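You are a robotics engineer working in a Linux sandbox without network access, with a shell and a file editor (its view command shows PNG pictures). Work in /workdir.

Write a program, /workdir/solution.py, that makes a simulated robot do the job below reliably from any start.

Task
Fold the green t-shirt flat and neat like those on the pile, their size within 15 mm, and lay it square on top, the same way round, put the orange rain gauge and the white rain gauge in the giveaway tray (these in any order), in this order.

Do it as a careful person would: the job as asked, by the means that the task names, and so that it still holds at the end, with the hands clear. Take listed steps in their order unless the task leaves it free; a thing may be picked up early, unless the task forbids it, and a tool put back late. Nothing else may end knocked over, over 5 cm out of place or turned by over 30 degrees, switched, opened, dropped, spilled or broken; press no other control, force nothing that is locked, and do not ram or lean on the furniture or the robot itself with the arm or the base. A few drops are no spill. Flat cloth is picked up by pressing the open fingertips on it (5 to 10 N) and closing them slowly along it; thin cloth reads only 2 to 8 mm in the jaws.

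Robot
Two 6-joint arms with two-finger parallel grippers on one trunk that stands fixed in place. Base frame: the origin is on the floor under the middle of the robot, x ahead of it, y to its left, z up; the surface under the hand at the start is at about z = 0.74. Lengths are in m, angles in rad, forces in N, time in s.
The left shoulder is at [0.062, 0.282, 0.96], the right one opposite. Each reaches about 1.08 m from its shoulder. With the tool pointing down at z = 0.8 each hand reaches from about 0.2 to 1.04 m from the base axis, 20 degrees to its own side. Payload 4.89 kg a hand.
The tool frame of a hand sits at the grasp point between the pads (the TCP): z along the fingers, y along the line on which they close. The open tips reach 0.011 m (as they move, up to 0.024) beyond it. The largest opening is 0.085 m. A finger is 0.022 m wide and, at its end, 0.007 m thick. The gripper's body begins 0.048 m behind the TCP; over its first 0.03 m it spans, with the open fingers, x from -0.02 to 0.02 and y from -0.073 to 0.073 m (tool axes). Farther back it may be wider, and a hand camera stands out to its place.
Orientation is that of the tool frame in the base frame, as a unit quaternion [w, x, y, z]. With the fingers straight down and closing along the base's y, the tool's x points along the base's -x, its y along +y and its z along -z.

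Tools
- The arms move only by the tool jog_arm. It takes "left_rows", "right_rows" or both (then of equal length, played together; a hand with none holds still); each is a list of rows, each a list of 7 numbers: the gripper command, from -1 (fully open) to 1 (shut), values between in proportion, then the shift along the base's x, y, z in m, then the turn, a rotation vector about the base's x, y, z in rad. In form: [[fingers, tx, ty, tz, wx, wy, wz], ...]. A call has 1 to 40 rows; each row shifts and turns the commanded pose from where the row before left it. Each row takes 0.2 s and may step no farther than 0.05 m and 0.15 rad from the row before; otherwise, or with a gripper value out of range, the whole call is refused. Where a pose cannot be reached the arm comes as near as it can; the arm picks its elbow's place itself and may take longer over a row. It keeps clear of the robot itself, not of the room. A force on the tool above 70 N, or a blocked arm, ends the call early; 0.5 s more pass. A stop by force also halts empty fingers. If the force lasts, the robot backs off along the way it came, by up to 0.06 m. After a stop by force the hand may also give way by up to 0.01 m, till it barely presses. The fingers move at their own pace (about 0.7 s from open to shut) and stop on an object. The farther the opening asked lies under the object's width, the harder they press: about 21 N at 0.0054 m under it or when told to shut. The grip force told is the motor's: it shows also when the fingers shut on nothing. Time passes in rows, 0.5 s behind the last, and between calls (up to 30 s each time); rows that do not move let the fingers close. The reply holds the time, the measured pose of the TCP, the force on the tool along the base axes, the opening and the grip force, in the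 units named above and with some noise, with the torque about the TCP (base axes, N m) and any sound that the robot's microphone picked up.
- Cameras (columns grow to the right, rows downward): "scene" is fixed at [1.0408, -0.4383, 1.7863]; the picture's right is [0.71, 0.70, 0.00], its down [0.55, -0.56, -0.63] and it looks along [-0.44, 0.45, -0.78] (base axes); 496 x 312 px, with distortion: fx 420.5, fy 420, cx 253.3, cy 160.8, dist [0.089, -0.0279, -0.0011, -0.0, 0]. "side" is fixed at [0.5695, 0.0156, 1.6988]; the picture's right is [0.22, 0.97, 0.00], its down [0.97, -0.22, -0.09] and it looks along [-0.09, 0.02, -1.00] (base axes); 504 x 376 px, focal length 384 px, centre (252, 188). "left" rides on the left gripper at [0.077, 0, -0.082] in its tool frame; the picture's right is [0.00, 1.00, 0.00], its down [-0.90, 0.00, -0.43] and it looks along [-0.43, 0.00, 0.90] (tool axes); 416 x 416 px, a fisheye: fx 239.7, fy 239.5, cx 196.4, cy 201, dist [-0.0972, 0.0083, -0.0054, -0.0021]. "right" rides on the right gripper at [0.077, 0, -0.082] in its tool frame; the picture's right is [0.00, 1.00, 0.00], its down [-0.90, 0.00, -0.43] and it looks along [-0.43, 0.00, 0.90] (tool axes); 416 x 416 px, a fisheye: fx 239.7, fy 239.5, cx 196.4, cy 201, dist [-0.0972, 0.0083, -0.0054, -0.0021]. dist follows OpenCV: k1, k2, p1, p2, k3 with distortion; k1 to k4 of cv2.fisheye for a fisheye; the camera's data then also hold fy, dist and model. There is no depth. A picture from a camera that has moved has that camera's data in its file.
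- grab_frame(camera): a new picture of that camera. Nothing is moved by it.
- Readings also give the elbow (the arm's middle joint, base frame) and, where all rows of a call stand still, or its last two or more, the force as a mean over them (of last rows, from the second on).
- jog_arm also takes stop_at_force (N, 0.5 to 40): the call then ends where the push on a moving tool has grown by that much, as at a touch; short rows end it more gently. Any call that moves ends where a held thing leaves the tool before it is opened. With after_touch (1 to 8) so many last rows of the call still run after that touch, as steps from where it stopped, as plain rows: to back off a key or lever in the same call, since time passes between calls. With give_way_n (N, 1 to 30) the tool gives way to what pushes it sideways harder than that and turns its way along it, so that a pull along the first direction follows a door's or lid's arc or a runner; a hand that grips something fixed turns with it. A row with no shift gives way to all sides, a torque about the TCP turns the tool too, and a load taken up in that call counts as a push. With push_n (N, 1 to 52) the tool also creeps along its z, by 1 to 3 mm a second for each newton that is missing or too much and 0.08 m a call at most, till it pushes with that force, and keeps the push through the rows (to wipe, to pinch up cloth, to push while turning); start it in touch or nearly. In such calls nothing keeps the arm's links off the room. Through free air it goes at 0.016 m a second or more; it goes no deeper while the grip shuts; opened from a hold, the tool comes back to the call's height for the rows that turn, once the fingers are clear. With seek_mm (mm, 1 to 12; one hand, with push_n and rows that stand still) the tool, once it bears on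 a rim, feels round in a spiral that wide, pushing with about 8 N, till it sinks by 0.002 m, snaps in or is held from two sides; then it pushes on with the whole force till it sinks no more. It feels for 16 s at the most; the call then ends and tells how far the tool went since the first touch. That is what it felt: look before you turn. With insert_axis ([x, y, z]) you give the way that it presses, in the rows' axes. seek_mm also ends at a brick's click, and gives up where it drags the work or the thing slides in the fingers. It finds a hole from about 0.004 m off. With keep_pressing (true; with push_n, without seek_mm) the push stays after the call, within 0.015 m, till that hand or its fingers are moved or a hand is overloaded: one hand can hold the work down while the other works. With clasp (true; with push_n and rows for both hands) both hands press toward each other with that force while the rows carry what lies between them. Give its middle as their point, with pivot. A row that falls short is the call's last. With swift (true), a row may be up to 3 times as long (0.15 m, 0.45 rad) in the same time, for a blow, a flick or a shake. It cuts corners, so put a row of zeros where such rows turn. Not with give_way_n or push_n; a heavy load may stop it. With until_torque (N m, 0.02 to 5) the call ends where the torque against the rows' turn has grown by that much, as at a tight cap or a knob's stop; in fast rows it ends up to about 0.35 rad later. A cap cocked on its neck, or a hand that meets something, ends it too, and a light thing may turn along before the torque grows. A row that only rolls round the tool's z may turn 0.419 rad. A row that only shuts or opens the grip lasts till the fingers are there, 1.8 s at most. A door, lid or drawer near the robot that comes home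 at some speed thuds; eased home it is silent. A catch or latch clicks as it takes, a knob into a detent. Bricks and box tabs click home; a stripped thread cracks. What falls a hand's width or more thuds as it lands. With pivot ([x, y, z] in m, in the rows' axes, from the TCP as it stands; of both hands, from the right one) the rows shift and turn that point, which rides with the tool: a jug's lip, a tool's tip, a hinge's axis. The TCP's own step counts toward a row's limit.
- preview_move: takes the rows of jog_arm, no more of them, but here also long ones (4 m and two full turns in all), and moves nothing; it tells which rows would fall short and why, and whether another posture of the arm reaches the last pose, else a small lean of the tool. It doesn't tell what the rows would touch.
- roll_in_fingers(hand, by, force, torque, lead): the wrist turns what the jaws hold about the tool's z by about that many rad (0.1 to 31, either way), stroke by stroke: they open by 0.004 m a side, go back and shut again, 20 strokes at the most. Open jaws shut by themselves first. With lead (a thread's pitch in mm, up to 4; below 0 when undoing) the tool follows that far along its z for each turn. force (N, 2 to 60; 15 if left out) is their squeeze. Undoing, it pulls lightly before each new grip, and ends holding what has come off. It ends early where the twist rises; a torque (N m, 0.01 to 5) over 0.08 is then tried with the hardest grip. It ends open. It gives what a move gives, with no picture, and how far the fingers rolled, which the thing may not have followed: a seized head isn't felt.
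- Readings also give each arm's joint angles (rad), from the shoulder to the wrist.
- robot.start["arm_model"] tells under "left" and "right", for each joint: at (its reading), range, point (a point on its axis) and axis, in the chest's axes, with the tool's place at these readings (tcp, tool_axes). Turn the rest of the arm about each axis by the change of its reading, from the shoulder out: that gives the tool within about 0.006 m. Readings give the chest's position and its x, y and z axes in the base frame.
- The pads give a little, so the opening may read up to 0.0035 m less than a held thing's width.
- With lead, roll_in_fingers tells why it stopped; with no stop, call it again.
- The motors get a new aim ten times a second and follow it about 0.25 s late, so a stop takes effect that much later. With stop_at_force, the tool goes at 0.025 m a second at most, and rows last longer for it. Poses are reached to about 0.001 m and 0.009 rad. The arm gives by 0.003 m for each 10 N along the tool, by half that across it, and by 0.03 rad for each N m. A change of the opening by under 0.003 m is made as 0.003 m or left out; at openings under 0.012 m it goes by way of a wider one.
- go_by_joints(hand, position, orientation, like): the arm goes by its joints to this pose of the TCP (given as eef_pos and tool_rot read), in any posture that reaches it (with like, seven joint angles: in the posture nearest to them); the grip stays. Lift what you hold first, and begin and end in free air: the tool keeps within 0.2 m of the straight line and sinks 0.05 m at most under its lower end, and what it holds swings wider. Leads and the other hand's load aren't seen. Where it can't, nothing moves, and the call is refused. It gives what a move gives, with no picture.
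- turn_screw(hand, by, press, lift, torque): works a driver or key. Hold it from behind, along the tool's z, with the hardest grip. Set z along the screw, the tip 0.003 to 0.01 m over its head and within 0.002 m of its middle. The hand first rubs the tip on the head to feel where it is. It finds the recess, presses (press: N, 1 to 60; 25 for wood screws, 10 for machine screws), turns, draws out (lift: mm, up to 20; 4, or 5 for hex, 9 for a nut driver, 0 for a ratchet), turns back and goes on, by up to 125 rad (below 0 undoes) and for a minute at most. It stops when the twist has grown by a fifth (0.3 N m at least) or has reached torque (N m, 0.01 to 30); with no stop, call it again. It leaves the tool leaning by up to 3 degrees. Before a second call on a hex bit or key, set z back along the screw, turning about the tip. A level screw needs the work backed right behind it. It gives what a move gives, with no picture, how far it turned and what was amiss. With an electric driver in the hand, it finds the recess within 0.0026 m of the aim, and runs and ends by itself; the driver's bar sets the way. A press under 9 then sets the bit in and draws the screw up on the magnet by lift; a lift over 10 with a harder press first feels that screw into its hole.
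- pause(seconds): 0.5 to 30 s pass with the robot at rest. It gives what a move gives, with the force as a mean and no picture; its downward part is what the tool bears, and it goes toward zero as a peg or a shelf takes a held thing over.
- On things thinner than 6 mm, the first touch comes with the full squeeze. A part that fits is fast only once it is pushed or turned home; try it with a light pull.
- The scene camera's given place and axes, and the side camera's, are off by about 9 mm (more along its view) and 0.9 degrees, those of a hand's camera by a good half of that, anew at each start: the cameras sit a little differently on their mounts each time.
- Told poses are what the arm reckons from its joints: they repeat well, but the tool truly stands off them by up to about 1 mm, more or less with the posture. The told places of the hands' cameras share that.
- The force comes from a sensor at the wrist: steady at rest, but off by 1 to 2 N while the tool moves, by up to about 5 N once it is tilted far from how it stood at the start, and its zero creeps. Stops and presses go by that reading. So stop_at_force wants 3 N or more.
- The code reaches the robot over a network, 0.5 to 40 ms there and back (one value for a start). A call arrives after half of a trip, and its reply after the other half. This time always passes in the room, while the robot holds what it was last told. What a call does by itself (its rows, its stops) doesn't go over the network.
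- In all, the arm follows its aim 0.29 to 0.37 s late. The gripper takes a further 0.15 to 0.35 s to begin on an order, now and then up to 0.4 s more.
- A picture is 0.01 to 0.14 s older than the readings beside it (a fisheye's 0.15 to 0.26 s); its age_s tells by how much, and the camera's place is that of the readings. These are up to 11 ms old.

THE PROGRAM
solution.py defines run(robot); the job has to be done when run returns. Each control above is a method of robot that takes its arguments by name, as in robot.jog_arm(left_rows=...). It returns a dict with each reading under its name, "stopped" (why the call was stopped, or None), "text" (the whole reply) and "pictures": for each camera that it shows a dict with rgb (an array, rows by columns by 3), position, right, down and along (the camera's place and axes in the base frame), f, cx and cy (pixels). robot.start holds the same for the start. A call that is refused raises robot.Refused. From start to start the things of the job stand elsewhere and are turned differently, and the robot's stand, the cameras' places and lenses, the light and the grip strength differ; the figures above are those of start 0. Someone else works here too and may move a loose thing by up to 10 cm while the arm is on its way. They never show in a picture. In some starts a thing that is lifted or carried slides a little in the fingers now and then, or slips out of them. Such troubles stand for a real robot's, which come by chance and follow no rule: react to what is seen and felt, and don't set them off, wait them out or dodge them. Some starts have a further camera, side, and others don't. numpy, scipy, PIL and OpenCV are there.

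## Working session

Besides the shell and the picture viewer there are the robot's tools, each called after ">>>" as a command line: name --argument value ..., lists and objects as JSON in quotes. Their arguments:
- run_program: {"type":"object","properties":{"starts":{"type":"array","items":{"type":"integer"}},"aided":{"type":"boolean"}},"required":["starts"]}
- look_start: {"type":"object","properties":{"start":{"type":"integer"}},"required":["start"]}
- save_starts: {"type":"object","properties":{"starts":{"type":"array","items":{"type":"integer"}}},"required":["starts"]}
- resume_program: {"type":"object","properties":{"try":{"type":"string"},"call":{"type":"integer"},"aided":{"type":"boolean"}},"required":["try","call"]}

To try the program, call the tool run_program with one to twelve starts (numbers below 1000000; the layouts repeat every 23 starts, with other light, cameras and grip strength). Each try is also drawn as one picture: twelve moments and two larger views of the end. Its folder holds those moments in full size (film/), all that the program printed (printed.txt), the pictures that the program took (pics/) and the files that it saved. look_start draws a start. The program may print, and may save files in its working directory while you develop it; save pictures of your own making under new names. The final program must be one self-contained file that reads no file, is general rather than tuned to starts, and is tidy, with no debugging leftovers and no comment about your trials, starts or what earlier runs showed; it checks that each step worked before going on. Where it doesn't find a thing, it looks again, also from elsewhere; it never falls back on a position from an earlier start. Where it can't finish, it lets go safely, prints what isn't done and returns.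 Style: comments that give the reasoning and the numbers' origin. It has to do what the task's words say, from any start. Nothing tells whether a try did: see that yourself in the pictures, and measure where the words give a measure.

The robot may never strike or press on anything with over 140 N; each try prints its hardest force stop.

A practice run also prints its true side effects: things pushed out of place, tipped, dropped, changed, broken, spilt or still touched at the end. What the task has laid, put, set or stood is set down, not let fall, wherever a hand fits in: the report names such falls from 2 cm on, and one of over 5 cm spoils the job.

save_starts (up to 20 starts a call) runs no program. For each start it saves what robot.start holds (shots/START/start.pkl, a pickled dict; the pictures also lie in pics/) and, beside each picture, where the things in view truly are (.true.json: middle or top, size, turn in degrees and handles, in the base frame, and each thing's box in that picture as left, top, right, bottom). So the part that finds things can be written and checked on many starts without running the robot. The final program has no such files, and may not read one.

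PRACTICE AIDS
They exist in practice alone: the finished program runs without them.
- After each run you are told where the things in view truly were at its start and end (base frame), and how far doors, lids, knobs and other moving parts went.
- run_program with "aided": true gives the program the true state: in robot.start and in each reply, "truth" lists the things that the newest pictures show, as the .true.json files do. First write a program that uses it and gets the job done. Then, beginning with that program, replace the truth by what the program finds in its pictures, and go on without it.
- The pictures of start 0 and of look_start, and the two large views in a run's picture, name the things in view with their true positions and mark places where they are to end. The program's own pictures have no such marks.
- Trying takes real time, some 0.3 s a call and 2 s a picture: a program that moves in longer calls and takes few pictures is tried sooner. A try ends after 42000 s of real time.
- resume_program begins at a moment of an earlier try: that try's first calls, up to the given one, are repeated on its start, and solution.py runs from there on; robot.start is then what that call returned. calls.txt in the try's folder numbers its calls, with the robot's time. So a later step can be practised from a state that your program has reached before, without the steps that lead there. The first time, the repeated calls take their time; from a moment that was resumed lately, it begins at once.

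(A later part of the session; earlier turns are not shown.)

View /workdir/tmp/s0.png

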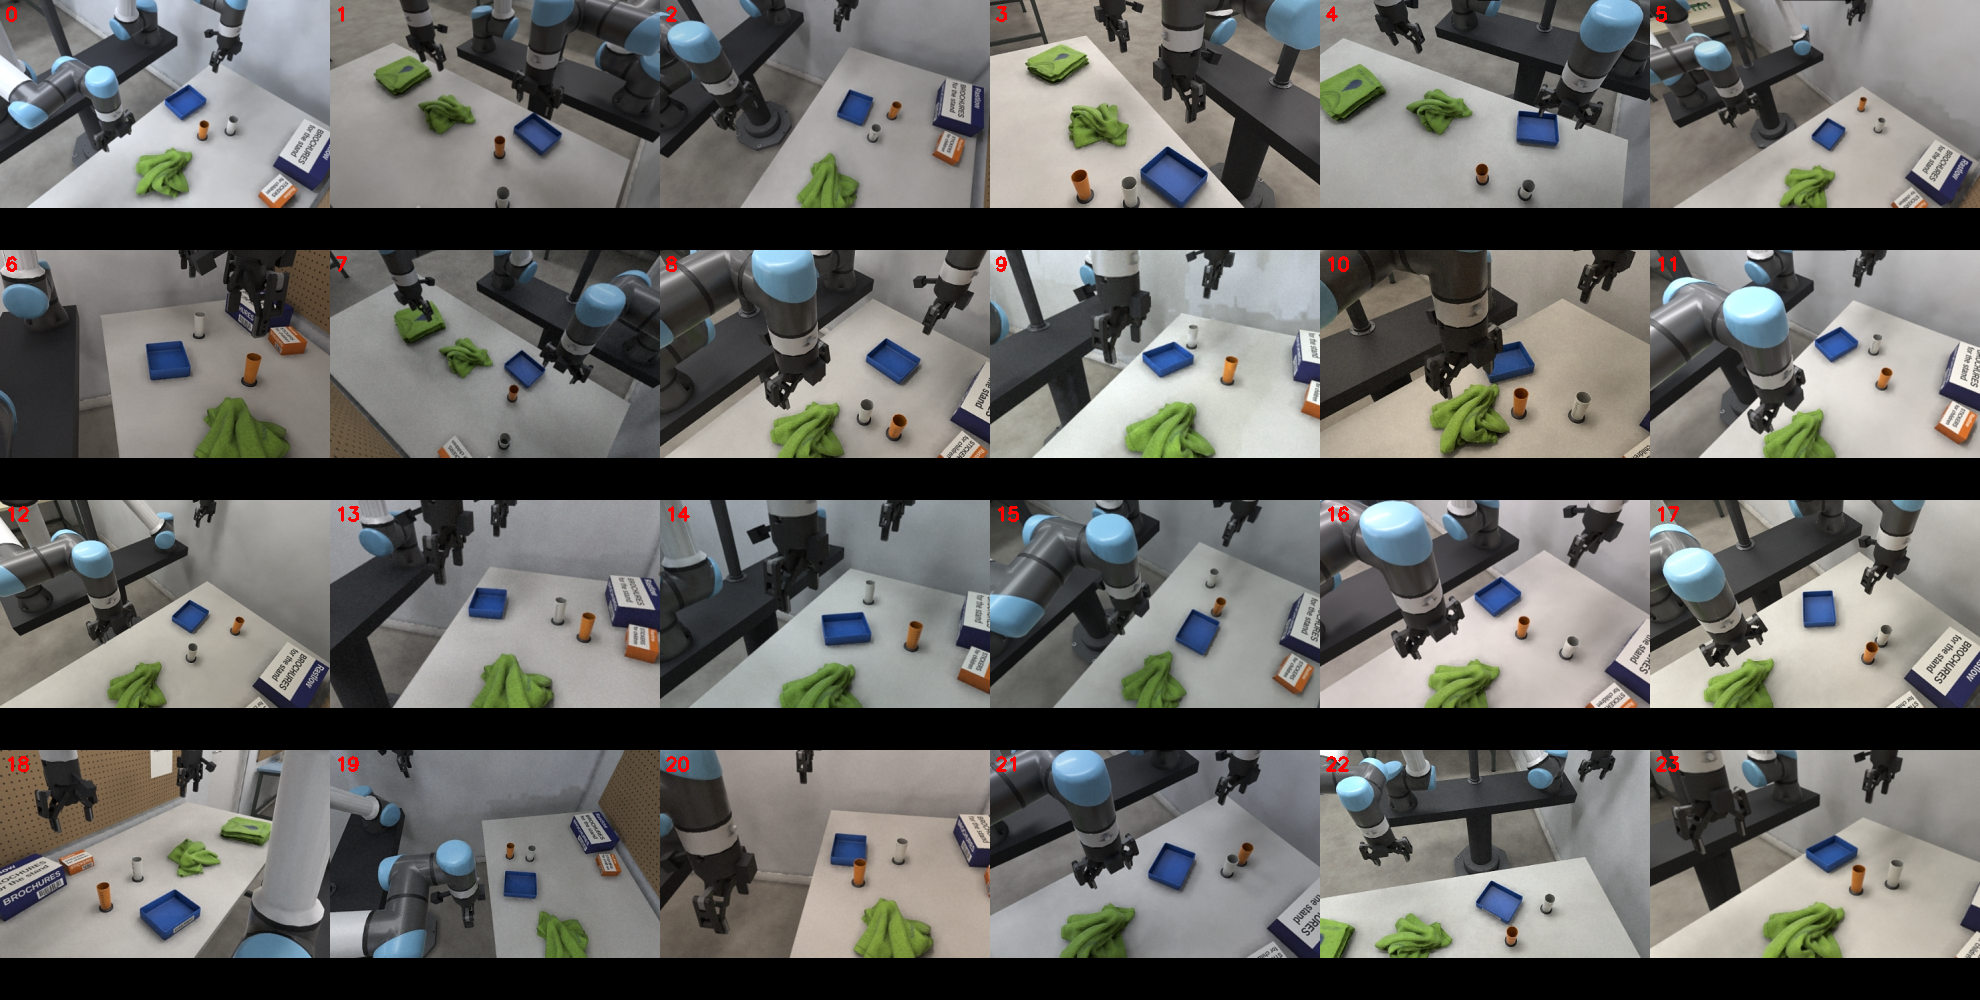

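```bash
cd /workdir; cat > tmp/a.py <<'E'
import json,glob,numpy as np
np.set_printoptions(precision=3,suppress=True,linewidth=200)
for s in range(26):
    for f in glob.glob(f'shots/{s}/pics/*.true.json'):
        t=[t for t in json.load(open(f))['things'] if t['name']=='green t-shirt']
        if t: break
    t=t[0]; c=np.array(t['centre'])
    P=np.array(t['own_corners']+[t['neck']]+t['corners'])-c
    a=np.arctan2(P[3,1],P[3,0]); R=np.array([[np.cos(a),np.sin(a)],[-np.sin(a),np.cos(a)]])
    print(s,round(np.degrees(a)),(P[:5,:2]@R.T).ravel(),P[:5,2]+c[2])
E
python3 tmp/a.py
python3 - <<'E'
import pickle,cv2,numpy as np
ims=[]
for s,c in [(0,'right'),(3,'scene'),(4,'side'),(7,'side'),(6,'right'),(14,'side')]:
    im=pickle.load(open(f'/workdir/shots/{s}/start.pkl','rb'))['pictures'][c]['rgb'][:,:,::-1]
    k=np.zeros((416,504,3),np.uint8);k[:im.shape[0],:im.shape[1]]=im;ims.append(k)
cv2.imwrite('/workdir/tmp/a.png',cv2.resize(np.vstack([np.hstack(ims[:3]),np.hstack(ims[3:])]),None,fx=1.25,fy=1.25))
E
```

```text
0 80 [-0.022  0.055  0.024  0.029 -0.034 -0.01   0.146 -0.     0.038 -0.041] [0.746 0.742 0.741 0.747 0.742]
1 105 [-0.022  0.056  0.024  0.029 -0.033 -0.009  0.146 -0.     0.038 -0.04 ] [0.746 0.742 0.741 0.747 0.742]
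2 112 [-0.022  0.054  0.024  0.028 -0.033 -0.01   0.147  0.     0.039 -0.04 ] [0.746 0.742 0.741 0.747 0.742]
3 105 [-0.022  0.056  0.024  0.029 -0.033 -0.01   0.146  0.     0.039 -0.041] [0.746 0.742 0.741 0.747 0.742]
4 108 [-0.022  0.055  0.024  0.029 -0.034 -0.009  0.146 -0.     0.038 -0.04 ] [0.746 0.742 0.741 0.747 0.742]
5 77 [-0.022  0.055  0.024  0.029 -0.034 -0.009  0.146  0.     0.038 -0.04 ] [0.746 0.742 0.741 0.747 0.742]
6 77 [-0.022  0.055  0.024  0.029 -0.034 -0.009  0.146  0.     0.038 -0.04 ] [0.746 0.742 0.741 0.747 0.742]
7 111 [-0.023  0.055  0.024  0.028 -0.034 -0.01   0.146  0.     0.038 -0.04 ] [0.746 0.742 0.741 0.747 0.742]
8 90 [-0.023  0.055  0.024  0.029 -0.034 -0.009  0.146  0.     0.038 -0.04 ] [0.746 0.742 0.741 0.747 0.742]
9 83 [-0.022  0.056  0.025  0.029 -0.033 -0.009  0.146  0.     0.038 -0.04 ] [0.746 0.742 0.741 0.747 0.742]
10 105 [-0.022  0.055  0.024  0.029 -0.033 -0.009  0.147  0.     0.038 -0.04 ] [0.746 0.742 0.741 0.747 0.742]
11 94 [-0.023  0.055  0.024  0.029 -0.034 -0.01   0.146 -0.     0.039 -0.04 ] [0.746 0.742 0.741 0.747 0.742]
12 103 [-0.022  0.054  0.024  0.028 -0.033 -0.01   0.146  0.     0.038 -0.041] [0.746 0.742 0.741 0.747 0.742]
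13 113 [-0.023  0.055  0.024  0.028 -0.033 -0.01   0.146  0.     0.038 -0.041] [0.746 0.742 0.741 0.747 0.742]
14 81 [-0.023  0.055  0.024  0.028 -0.033 -0.01   0.147 -0.     0.039 -0.041] [0.746 0.742 0.741 0.747 0.742]
15 99 [-0.023  0.056  0.024  0.029 -0.034 -0.009  0.146 -0.     0.037 -0.04 ] [0.746 0.742 0.741 0.747 0.742]
16 78 [-0.022  0.056  0.025  0.029 -0.034 -0.009  0.146 -0.     0.038 -0.04 ] [0.746 0.742 0.741 0.747 0.742]
17 101 [-0.023  0.055  0.024  0.028 -0.033 -0.01   0.146  0.     0.038 -0.041] [0.746 0.742 0.741 0.747 0.742]
18 98 [-0.023  0.055  0.024  0.029 -0.034 -0.009  0.145  0.     0.037 -0.04 ] [0.746 0.742 0.741 0.747 0.742]
19 113 [-0.022  0.055  0.024  0.028 -0.033 -0.01   0.147 -0.     0.038 -0.041] [0.746 0.742 0.741 0.747 0.742]
20 101 [-0.023  0.055  0.024  0.029 -0.033 -0.01   0.146  0.     0.038 -0.04 ] [0.746 0.742 0.741 0.747 0.742]
21 92 [-0.023  0.055  0.024  0.029 -0.033 -0.01   0.146  0.     0.038 -0.041] [0.746 0.742 0.741 0.747 0.742]
22 80 [-0.022  0.055  0.024  0.029 -0.034 -0.01   0.146 -0.     0.038 -0.041] [0.746 0.742 0.741 0.747 0.742]
23 80 [-0.022  0.055  0.024  0.029 -0.034 -0.01   0.146 -0.     0.038 -0.041] [0.746 0.742 0.741 0.747 0.742]
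24 105 [-0.022  0.056  0.024  0.029 -0.033 -0.009  0.146 -0.     0.038 -0.04 ] [0.746 0.742 0.741 0.747 0.742]
25 112 [-0.022  0.054  0.024  0.028 -0.033 -0.01   0.147  0.     0.039 -0.04 ] [0.746 0.742 0.741 0.747 0.742]
```

View /workdir/tmp/a.png

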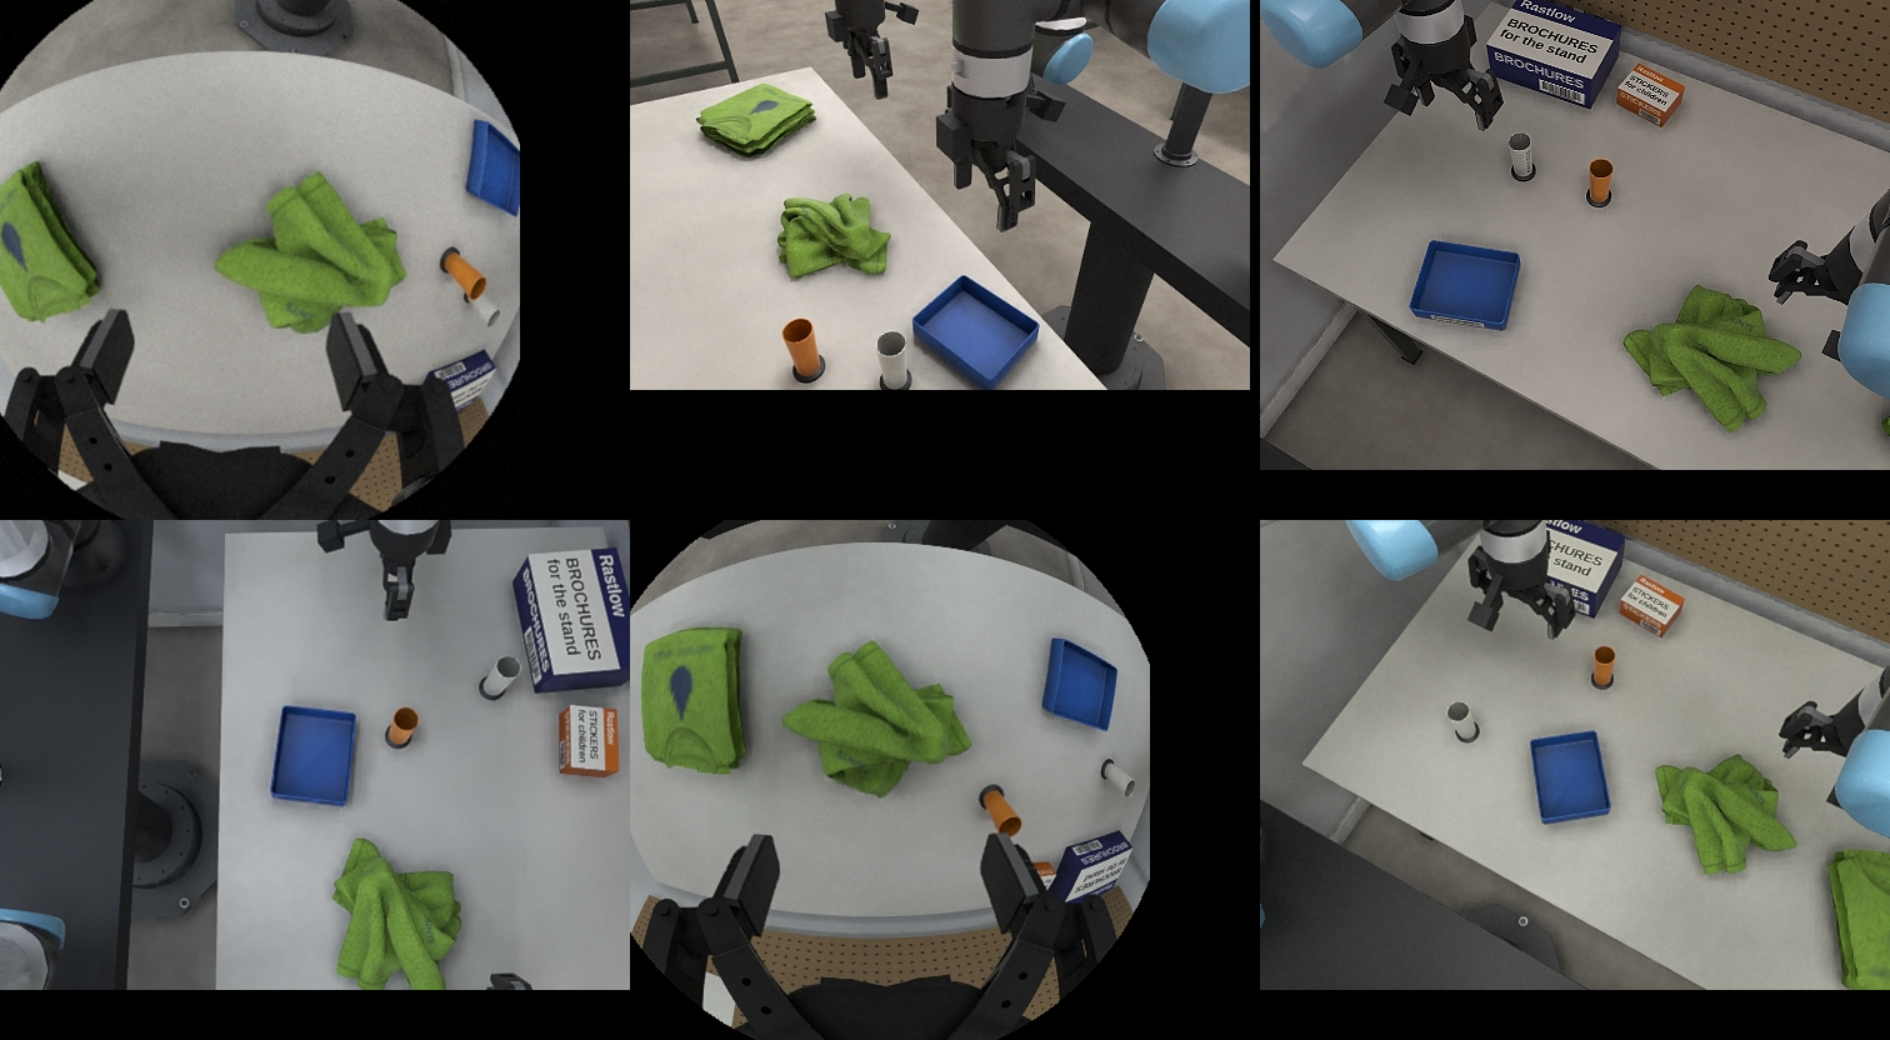

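```bash
cd /workdir; cat > solution.py <<'E'
import time, numpy as np, cv2, os
from scipy.spatial.transform import Rotation as Rot
np.set_printoptions(precision=4,suppress=True,linewidth=200)
def quat(q): return Rot.from_quat([q[1],q[2],q[3],q[0]])
def down(yaw): return Rot.from_euler('z',yaw)*quat([0,0,1,0])
class Bot:
    def __init__(s,robot):
        s.r=robot; s.last=robot.start; s.g={'left':-1,'right':-1}; s.t0=time.time()
    def pos(s,h): return np.array(s.last[h+'_eef_pos'])
    def rot(s,h): return quat(s.last[h+'_tool_rot'])
    def jog(s,**k):
        t=time.time(); c=s.last['clock']; s.last=s.r.jog_arm(**k)
        print('jog real %.1f sim %.1f'%(time.time()-t,s.last['clock']-c),s.last['stopped'],[(h,s.pos(h),s.last[h+'_wrist_force'],s.last[h+'_grip_width']) for h in ('left','right') if h+'_rows' in k],list(s.last.get('pictures',{})),flush=True)
        return s.last
    def move(s,h,p,R=None,step=0.04,**k):
        d=np.array(p)-s.pos(h); w=np.zeros(3) if R is None else (R*s.rot(h).inv()).as_rotvec()
        n=int(max(1,np.ceil(np.linalg.norm(d)/step),np.ceil(np.linalg.norm(w)/0.14)))
        return s.jog(**{h+'_rows':[[s.g[h],*(d/n),*(w/n)]]*n},**k)
    def pic(s,c):
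        t=time.time(); r=s.r.grab_frame(camera=c); print('pic',c,round(time.time()-t,1),list(r.keys())); 
        for t in r.get('truth',[]) if isinstance(r.get('truth'),list) else [r.get('truth')]:
            print('   ',t)
        return r
def run(robot):
    print(os.getcwd(), os.listdir('.'), os.path.exists('/workdir/tmp'), os.cpu_count())
    b=Bot(robot)
    print(robot.start['truth'])
    b.move('right',[0.70,-0.527,1.0],down(0)); print(b.last['text']); b.pic('right')
    b.move('right',[0.70,-0.087,1.0],down(0)); b.pic('right')
    b.move('right',[0.70,-0.3,1.3],down(0)); b.pic('right')
    b.move('right',[0.70,0.035,0.88],down(0))
    b.g['right']=-0.2
    b.move('right',[0.703,0.035,0.78],down(0))
    b.move('right',[0.703,0.035,0.74],step=0.005,stop_at_force=6); print(b.last['text']); b.pic('right')
    b.jog(right_rows=[[g,0,0,0,0,0,0] for g in np.linspace(-0.2,1,8)]+[[1,0,0,0,0,0,0]]*2,push_n=7); b.g['right']=1; print(b.last['text'])
    b.pic('right')
    b.move('right',[0.65,-0.1,1.0],step=0.03); b.pic('scene')
    b.move('right',[0.6,-0.15,1.4],step=0.03); b.pic('scene'); b.pic('side'); b.pic('right')
    print(time.time()-b.t0)
E
```

```text
(no output)
```

>>> run_program --starts '[0]' --aided true

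```text
start 0: the program ran to its end; ended at 26 s after 18 calls; force stops 0; side effects: none; picture: runs/004_start0/film.png
truly, at the start (base frame, m): green t-shirt middle [0.683, -0.087, 0.766], its own corners (two of the hem, then the upper outer ends) [[0.625, -0.099, 0.746], [0.659, -0.058, 0.742], [0.687, -0.122, 0.741], [0.709, 0.057, 0.747]], the middle of its top edge [0.73, -0.057, 0.742], 21% lying open; orange rain gauge middle [0.677, 0.161, 0.788], turned 152.0 degrees; giveaway tray top [0.5, 0.247, 0.744], turned -96.0 degrees; white rain gauge middle [0.75, 0.267, 0.788], turned 128.0 degrees; giveaway tray middle [0.5, 0.247, 0.76], turned -96.0 degrees; folded green t-shirt middle [0.652, -0.527, 0.792], turned -67.0 degrees; folded green t-shirt middle [0.655, -0.521, 0.771], turned -66.0 degrees; folded green t-shirt middle [0.653, -0.528, 0.75], turned -69.0 degrees
truly, at the end (base frame, m): green t-shirt middle [0.684, -0.075, 0.764], its own corners (two of the hem, then the upper outer ends) [[0.625, -0.089, 0.746], [0.659, -0.056, 0.741], [0.687, -0.117, 0.741], [0.698, 0.062, 0.754]], the middle of its top edge [0.734, -0.048, 0.742], 21% lying open; orange rain gauge middle [0.677, 0.161, 0.788], turned 152.0 degrees; giveaway tray top [0.5, 0.247, 0.744], turned -96.0 degrees; white rain gauge middle [0.75, 0.267, 0.788], turned 128.0 degrees; giveaway tray middle [0.5, 0.247, 0.76], turned -96.0 degrees
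.21, 'neck': [0.734, -0.048, 0.742]}
    {'name': 'orange rain gauge', 'centre': [0.677, 0.161, 0.788], 'size': [0.048, 0.048, 0.095], 'yaw': 152.0, 'tilt': 0, 'foot_top_z': [0.74, 0.835]}
    {'name': 'giveaway tray', 'top': [0.5, 0.247, 0.744], 'size': [0.148, 0.118], 'yaw': -96.0}
    {'name': 'white rain gauge', 'centre': [0.75, 0.267, 0.788], 'size': [0.048, 0.048, 0.095], 'yaw': 128.0, 'tilt': 0, 'foot_top_z': [0.74, 0.835]}
    {'name': 'giveaway tray', 'centre': [0.5, 0.247, 0.76], 'size': [0.16, 0.13, 0.04], 'yaw': -96.0, 'tilt': 0, 'foot_top_z': [0.74, 0.78]}
pic side 0.2 ['stopped', 'text', 'taken', 'truth', 'pictures']
    {'name': 'green t-shirt', 'centre': [0.684, -0.075, 0.764], 'corners': [[0.807, -0.065, 0.743], [0.68, 0.069, 0.746], [0.554, -0.088, 0.744], [0.656, -0.204, 0.783]], 'top_z': 0.819, 'own_corners': [[0.625, -0.089, 0.746], [0.659, -0.056, 0.741], [0.687, -0.117, 0.741], [0.698, 0.062, 0.754]], 'lies_open': 0.21, 'neck': [0.734, -0.048, 0.742]}
    {'name': 'orange rain gauge', 'centre': [0.677, 0.161, 0.788], 'size': [0.048, 0.048, 0.095], 'yaw': 152.0, 'tilt': 0, 'foot_top_z': [0.74, 0.835]}
    {'name': 'giveaway tray', 'top': [0.5, 0.247, 0.744], 'size': [0.148, 0.118], 'yaw': -96.0}
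    {'name': 'white rain gauge', 'centre': [0.75, 0.267, 0.788], 'size': [0.048, 0.048, 0.095], 'yaw': 128.0, 'tilt': 0, 'foot_top_z': [0.74, 0.835]}
    {'name': 'giveaway tray', 'centre': [0.5, 0.247, 0.76], 'size': [0.16, 0.13, 0.04], 'yaw': -96.0, 'tilt': 0, 'foot_top_z': [0.74, 0.78]}
pic right 0.4 ['stopped', 'text', 'taken', 'truth', 'pictures']
    {'name': 'green t-shirt', 'centre': [0.684, -0.075, 0.764], 'corners': [[0.807, -0.065, 0.743], [0.68, 0.069, 0.746], [0.554, -0.088, 0.744], [0.656, -0.204, 0.783]], 'top_z': 0.819, 'own_corners': [[0.625, -0.089, 0.746], [0.659, -0.056, 0.741], [0.687, -0.117, 0.741], [0.698, 0.062, 0.754]], 'lies_open': 0.21, 'neck': [0.734, -0.048, 0.742]}
    {'name': 'orange rain gauge', 'centre': [0.677, 0.161, 0.788], 'size': [0.048, 0.048, 0.095], 'yaw': 152.0, 'tilt': 0, 'foot_top_z': [0.74, 0.835]}
    {'name': 'giveaway tray', 'top': [0.5, 0.247, 0.744], 'size': [0.148, 0.118], 'yaw': -96.0}
    {'name': 'white rain gauge', 'centre': [0.75, 0.267, 0.788], 'size': [0.048, 0.048, 0.095], 'yaw': 128.0, 'tilt': 0, 'foot_top_z': [0.74, 0.835]}
    {'name': 'giveaway tray', 'centre': [0.5, 0.247, 0.76], 'size': [0.16, 0.13, 0.04], 'yaw': -96.0, 'tilt': 0, 'foot_top_z': [0.74, 0.78]}
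114.23268604278564
```

```bash
cd /workdir; ls -R runs/004_start0; grep -v "^    {" runs/004_start0/printed.txt | cut -c1-260; cat runs/004_start0/calls.txt | cut -c1-200
```

```text
runs/004_start0:
calls.txt
film
film.png
pics
printed.txt
solution.py

runs/004_start0/film:
00_0s.png
01_6s.png
02_6s.png
03_12s.png
04_12s.png
05_20s.png
06_20s.png
07_21s.png
08_21s.png
09_26s.png
10_26s.png
11_26s.png

runs/004_start0/pics:
000_left.json
000_left.png
000_right.json
000_right.png
000_scene.json
000_scene.png
000_side.json
000_side.png
002_right.json
002_right.png
005_right.json
005_right.png
007_right.json
007_right.png
012_right.json
012_right.png
015_right.json
015_right.png
017_scene.json
017_scene.png
019_scene.json
019_scene.png
020_side.json
020_side.png
021_right.json
021_right.png
/workdir/runs/004_start0 ['.link', 'solution.py', 'printed.txt', 'pics'] True 2
[{'name': 'green t-shirt', 'centre': [0.683, -0.087, 0.766], 'corners': [[0.803, -0.074, 0.743], [0.698, 0.062, 0.748], [0.555, -0.096, 0.745], [0.665, -0.219, 0.77]], 'top_z': 0.82, 'own_corners': [[0.625, -0.099, 0.746], [0.659, -0.058, 0.742], [0.687, -0.12
jog real 2.4 sim 2.5 None [('right', array([ 0.6997, -0.5275,  1.0006]), [0.3, 0.3, 0.4], 0.0853)] []
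clock: 2.5
left_eef_pos: [0.63, 0.2954, 1.0536]
left_tool_rot: [0.0, 0.0, 1.0, 0.0]
left_wrist_force: [-0.1, 0.1, -0.1]
left_torque: [-0.03, -0.01, 0.0]
left_grip_width: 0.0853
left_grip_force: 0.0
left_joint angles: [-0.017, 0.199, 0.0, 1.578, 1.778, 1.571, -0.017]
left_elbow: [0.144, 0.4142, 1.3769]
right_eef_pos: [0.6997, -0.5275, 1.0006]
right_tool_rot: [-0.001, -0.001, 1.0, 0.001]
right_wrist_force: [0.3, 0.3, 0.4]
right_torque: [-0.05, 0.04, 0.0]
right_grip_width: 0.0853
right_grip_force: 0.0
right_joint angles: [-0.375, 0.384, 0.0, 1.475, 1.857, 1.569, -0.377]
right_elbow: [0.2109, -0.4719, 1.354]
right joints allow a turn about the tool's z of: [3.316, -2.618]
chest position: [0.0001, -0.0, 0.96]
chest axes: [[1.0, -0.0001, 0.0], [0.0001, 1.0, 0.0], [0.0, 0.0, 1.0]]
pic right 0.6 ['stopped', 'text', 'taken', 'truth', 'pictures']
jog real 1.6 sim 3.1 None [('right', array([ 0.6997, -0.0866,  1.0002]), [0.0, -0.3, -0.4], 0.0853)] []
pic right 0.6 ['stopped', 'text', 'taken', 'truth', 'pictures']
jog real 1.4 sim 2.7 None [('right', array([ 0.6997, -0.3004,  1.3   ]), [0.0, 0.5, -0.3], 0.0853)] []
pic right 0.4 ['stopped', 'text', 'taken', 'truth', 'pictures']
jog real 1.8 sim 3.5 None [('right', array([0.6996, 0.0357, 0.8802]), [-0.3, -0.2, 0.4], 0.0853)] []
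jog real 4.8 sim 1.2 None [('right', array([0.7032, 0.0353, 0.7803]), [-0.3, 0.6, 0.8], 0.0512)] []
jog real 15.1 sim 1.6 stopped in row 5 (right hand): the force on the tool changed by as much as was asked; the commanded pose now lies on the row's line, as far along as the tool got [('right', array([0.7034, 0.0351, 0.7701]), [-0.7, 0.2, 2.6], 0.0515)] []
clock: 14.6
left_eef_pos: [0.6298, 0.2956, 1.0537]
left_tool_rot: [0.0, 0.0, 1.0, 0.0]
left_wrist_force: [-0.2, 0.0, -0.3]
left_torque: [0.0, -0.01, 0.01]
left_grip_width: 0.0853
left_grip_force: 0.0
left_joint angles: [-0.017, 0.199, 0.0, 1.58, 1.777, 1.571, -0.017]
left_elbow: [0.144, 0.4142, 1.3769]
right_eef_pos: [0.7034, 0.0351, 0.7701]
right_tool_rot: [-0.001, 0.0, 1.0, -0.003]
right_wrist_force: [-0.7, 0.2, 2.6]
right_torque: [-0.13, -0.06, -0.01]
right_grip_width: 0.0515
right_grip_force: 0.5
right_joint angles: [0.447, 0.932, 0.0, 1.178, 2.107, 1.574, 0.445]
right_elbow: [0.365, -0.2662, 1.2129]
right joints allow a turn about the tool's z of: [2.618, -3.491]
chest position: [-0.0, -0.0, 0.96]
chest axes: [[1.0, 0.0, 0.0001], [0.0, 1.0, 0.0], [-0.0001, 0.0, 1.0]]
stopped in row 5 (right hand): the force on the tool changed by as much as was asked; the commanded pose now lies on the row's line, as far along as the tool got
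pic right 0.8 ['stopped', 'text', 'taken', 'truth', 'pictures']
jog real 59.0 sim 5.3 None [('right', array([0.7035, 0.0358, 0.7722]), [0.5, -0.6, 6.2], 0.0)] []
clock: 19.9
left_eef_pos: [0.6297, 0.2956, 1.0537]
left_tool_rot: [0.0, 0.0, 1.0, 0.0]
left_wrist_force: [-0.5, -0.1, -0.4]
left_mean force: [-0.35, -0.07, -0.14]
left_torque: [0.02, -0.06, 0.01]
left_grip_width: 0.0853
left_grip_force: 0.1
left_joint angles: [-0.017, 0.199, 0.0, 1.58, 1.777, 1.571, -0.017]
left_elbow: [0.144, 0.4142, 1.3769]
right_eef_pos: [0.7035, 0.0358, 0.7722]
right_tool_rot: [0.001, -0.001, 1.0, -0.002]
right_wrist_force: [0.5, -0.6, 6.2]
right_mean force: [-0.21, -1.57, 7.1]
right_torque: [-0.05, -0.02, -0.01]
right_grip_width: 0.0
right_grip_force: 16.8
right_joint angles: [0.447, 0.929, 0.0, 1.18, 2.108, 1.576, 0.445]
right_elbow: [0.3639, -0.2671, 1.2151]
right joints allow a turn about the tool's z of: [2.618, -3.491]
chest position: [-0.0, -0.0, 0.96]
chest axes: [[1.0, 0.0, 0.0001], [0.0, 1.0, 0.0], [-0.0001, 0.0, 1.0]]
pic right 0.9 ['stopped', 'text', 'taken', 'truth', 'pictures']
jog real 11.8 sim 1.3 stopped in row 4 (right hand): the held thing left the tool; the commanded pose is now the measured one [('right', array([ 0.6846, -0.0127,  0.8494]), [-0.1, 0.3, -0.7], 0.0)] []
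pic scene 0.5 ['stopped', 'text', 'taken', 'truth', 'pictures']
jog real 11.4 sim 4.7 None [('right', array([ 0.603 , -0.1446,  1.3709]), [-0.1, 0.2, 0.1], 0.0)] []
pic scene 0.5 ['stopped', 'text', 'taken', 'truth', 'pictures']
pic side 0.2 ['stopped', 'text', 'taken', 'truth', 'pictures']
pic right 0.4 ['stopped', 'text', 'taken', 'truth', 'pictures']
114.23268604278564
1 2.5 s jog_arm
2 2.5 s grab_frame
3 5.6 s jog_arm
4 5.6 s grab_frame
5 8.3 s jog_arm
6 8.3 s grab_frame
7 11.8 s jog_arm
8 13.0 s jog_arm
9 14.6 s jog_arm
10 14.6 s grab_frame
11 19.9 s jog_arm
12 19.9 s grab_frame
13 21.2 s jog_arm
14 21.2 s grab_frame
15 25.9 s jog_arm
16 25.9 s grab_frame
17 25.9 s grab_frame
18 25.9 s grab_frame
```

View /workdir/runs/004_start0/film.png

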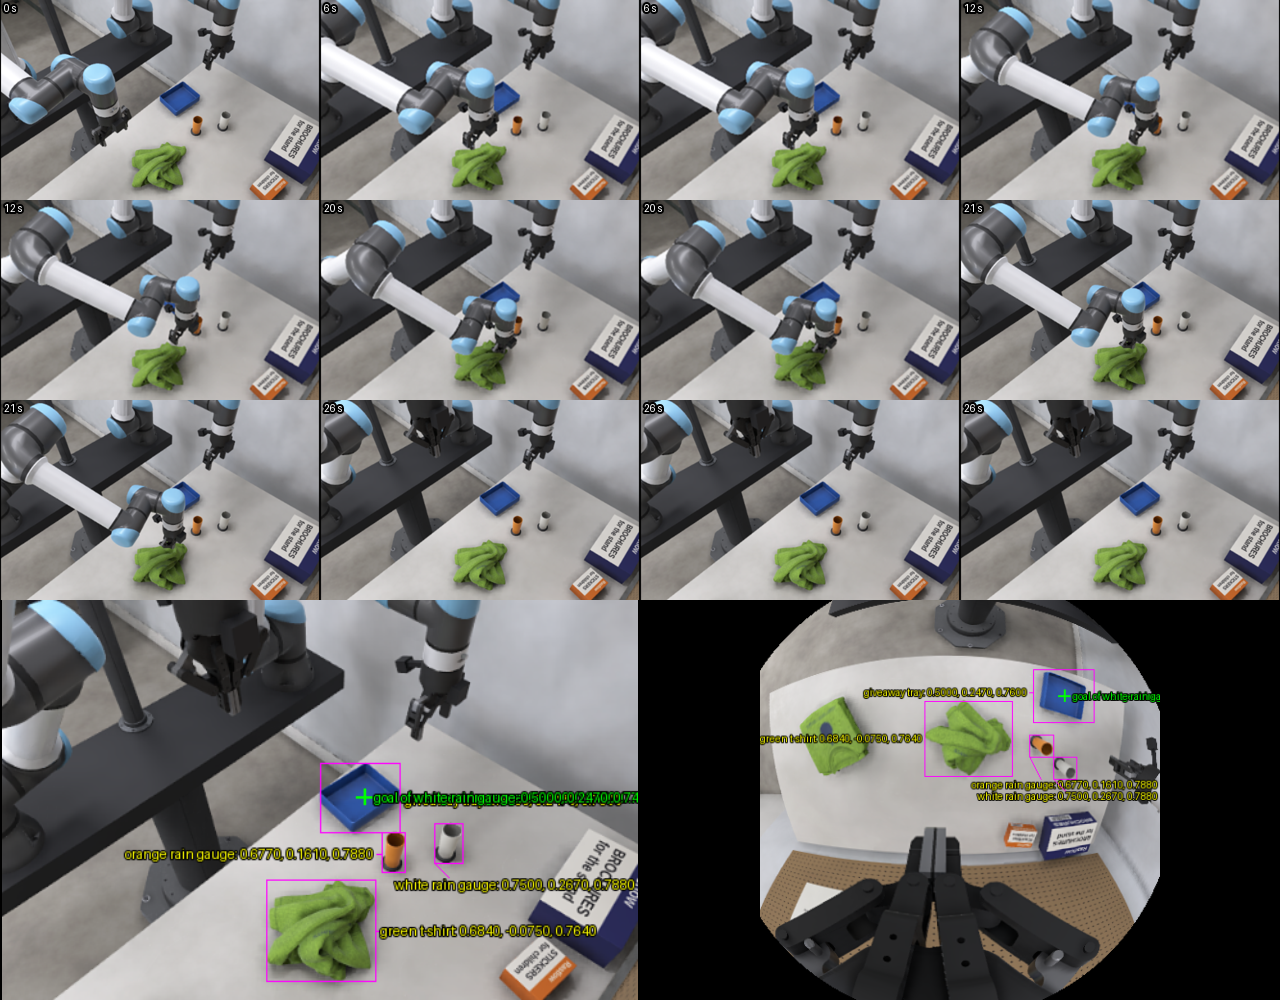

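```bash
cd /workdir; cat > tmp/mont.py <<'E'
import sys,cv2,numpy as np,glob,os
def mont(files,out,cols=3,S=620):
    ims=[]
    for f in files:
        im=cv2.imread(f) if isinstance(f,str) else f
        k=min(S/im.shape[1],S/im.shape[0]); im=cv2.resize(im,None,fx=k,fy=k,interpolation=cv2.INTER_CUBIC if k>1 else cv2.INTER_AREA)
        if isinstance(f,str): cv2.putText(im,os.path.basename(f)[:-4],(3,14),0,0.5,(0,0,255),1)
        ims.append(im)
    rows=[]
    for i in range(0,len(ims),cols):
        H=max(m.shape[0] for m in ims[i:i+cols]); r=np.zeros((H,S*cols,3),np.uint8)
        for j,m in enumerate(ims[i:i+cols]): r[:m.shape[0],j*S:j*S+m.shape[1]]=m[:,:S]
        rows.append(r)
    cv2.imwrite(out,np.vstack(rows))
if __name__=='__main__':
    mont(sys.argv[3:],'/workdir/tmp/m.png',int(sys.argv[1]),int(sys.argv[2]))
E
cd runs/004_start0/pics; python3 /workdir/tmp/mont.py 2 760 002_right.png 005_right.png 012_right.png 015_right.png
```

```text
(no output)
```

View /workdir/tmp/m.png

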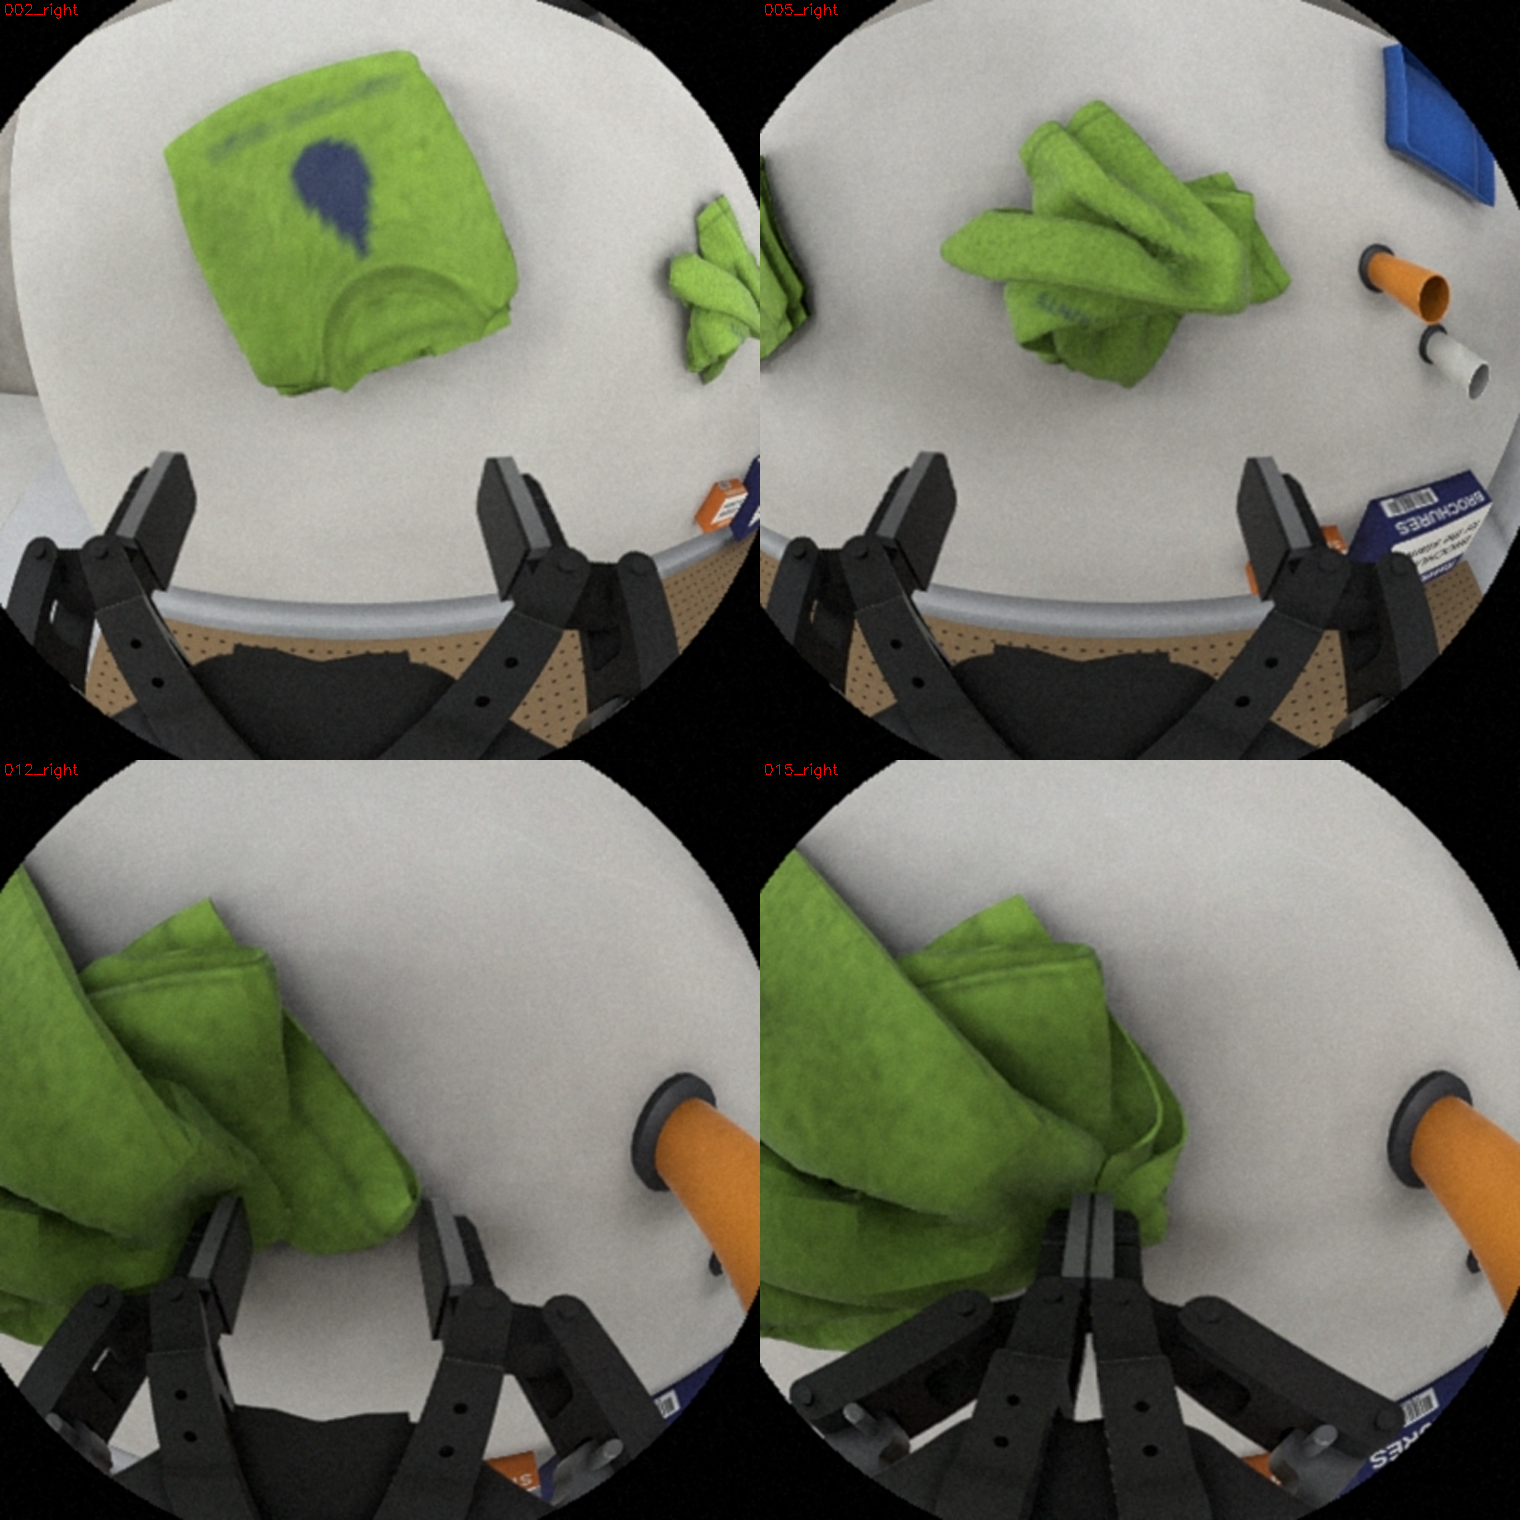

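```bash
cd /workdir; cat > solution.py <<'E'
import time, numpy as np, cv2, os, pickle
from scipy.spatial.transform import Rotation as Rot
np.set_printoptions(precision=4,suppress=True,linewidth=200)
def quat(q): return Rot.from_quat([q[1],q[2],q[3],q[0]])
def down(yaw): return Rot.from_euler('z',yaw)*quat([0,0,1,0])
class Bot:
    def __init__(s,robot):
        s.r=robot; s.last=robot.start; s.g={'left':-1,'right':-1}; s.t0=time.time()
    def pos(s,h): return np.array(s.last[h+'_eef_pos'])
    def rot(s,h): return quat(s.last[h+'_tool_rot'])
    def jog(s,**k):
        t=time.time(); c=s.last['clock']; s.last=s.r.jog_arm(**k)
        return s.last
    def move(s,h,p,R=None,step=0.04,**k):
        d=np.array(p)-s.pos(h); w=np.zeros(3) if R is None else (R*s.rot(h).inv()).as_rotvec()
        n=int(max(1,np.ceil(np.linalg.norm(d)/step),np.ceil(np.linalg.norm(w)/0.14)))
        return s.jog(**{h+'_rows':[[s.g[h],*(d/n),*(w/n)]]*n},**k)
def run(robot):
    b=Bot(robot); out=[robot.start]
    b.move('right',[0.68,-0.6,1.12],down(0)); out.append(robot.grab_frame(camera='right'))
    b.move('right',[0.68,-0.25,1.25],down(0)); out.append(robot.grab_frame(camera='right'))
    b.move('left',[0.68,0.2,1.25],down(0)); out.append(robot.grab_frame(camera='left'))
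    pickle.dump(out,open('out.pkl','wb'))
    print(b.t0,time.time())
E
```

```text
(no output)
```

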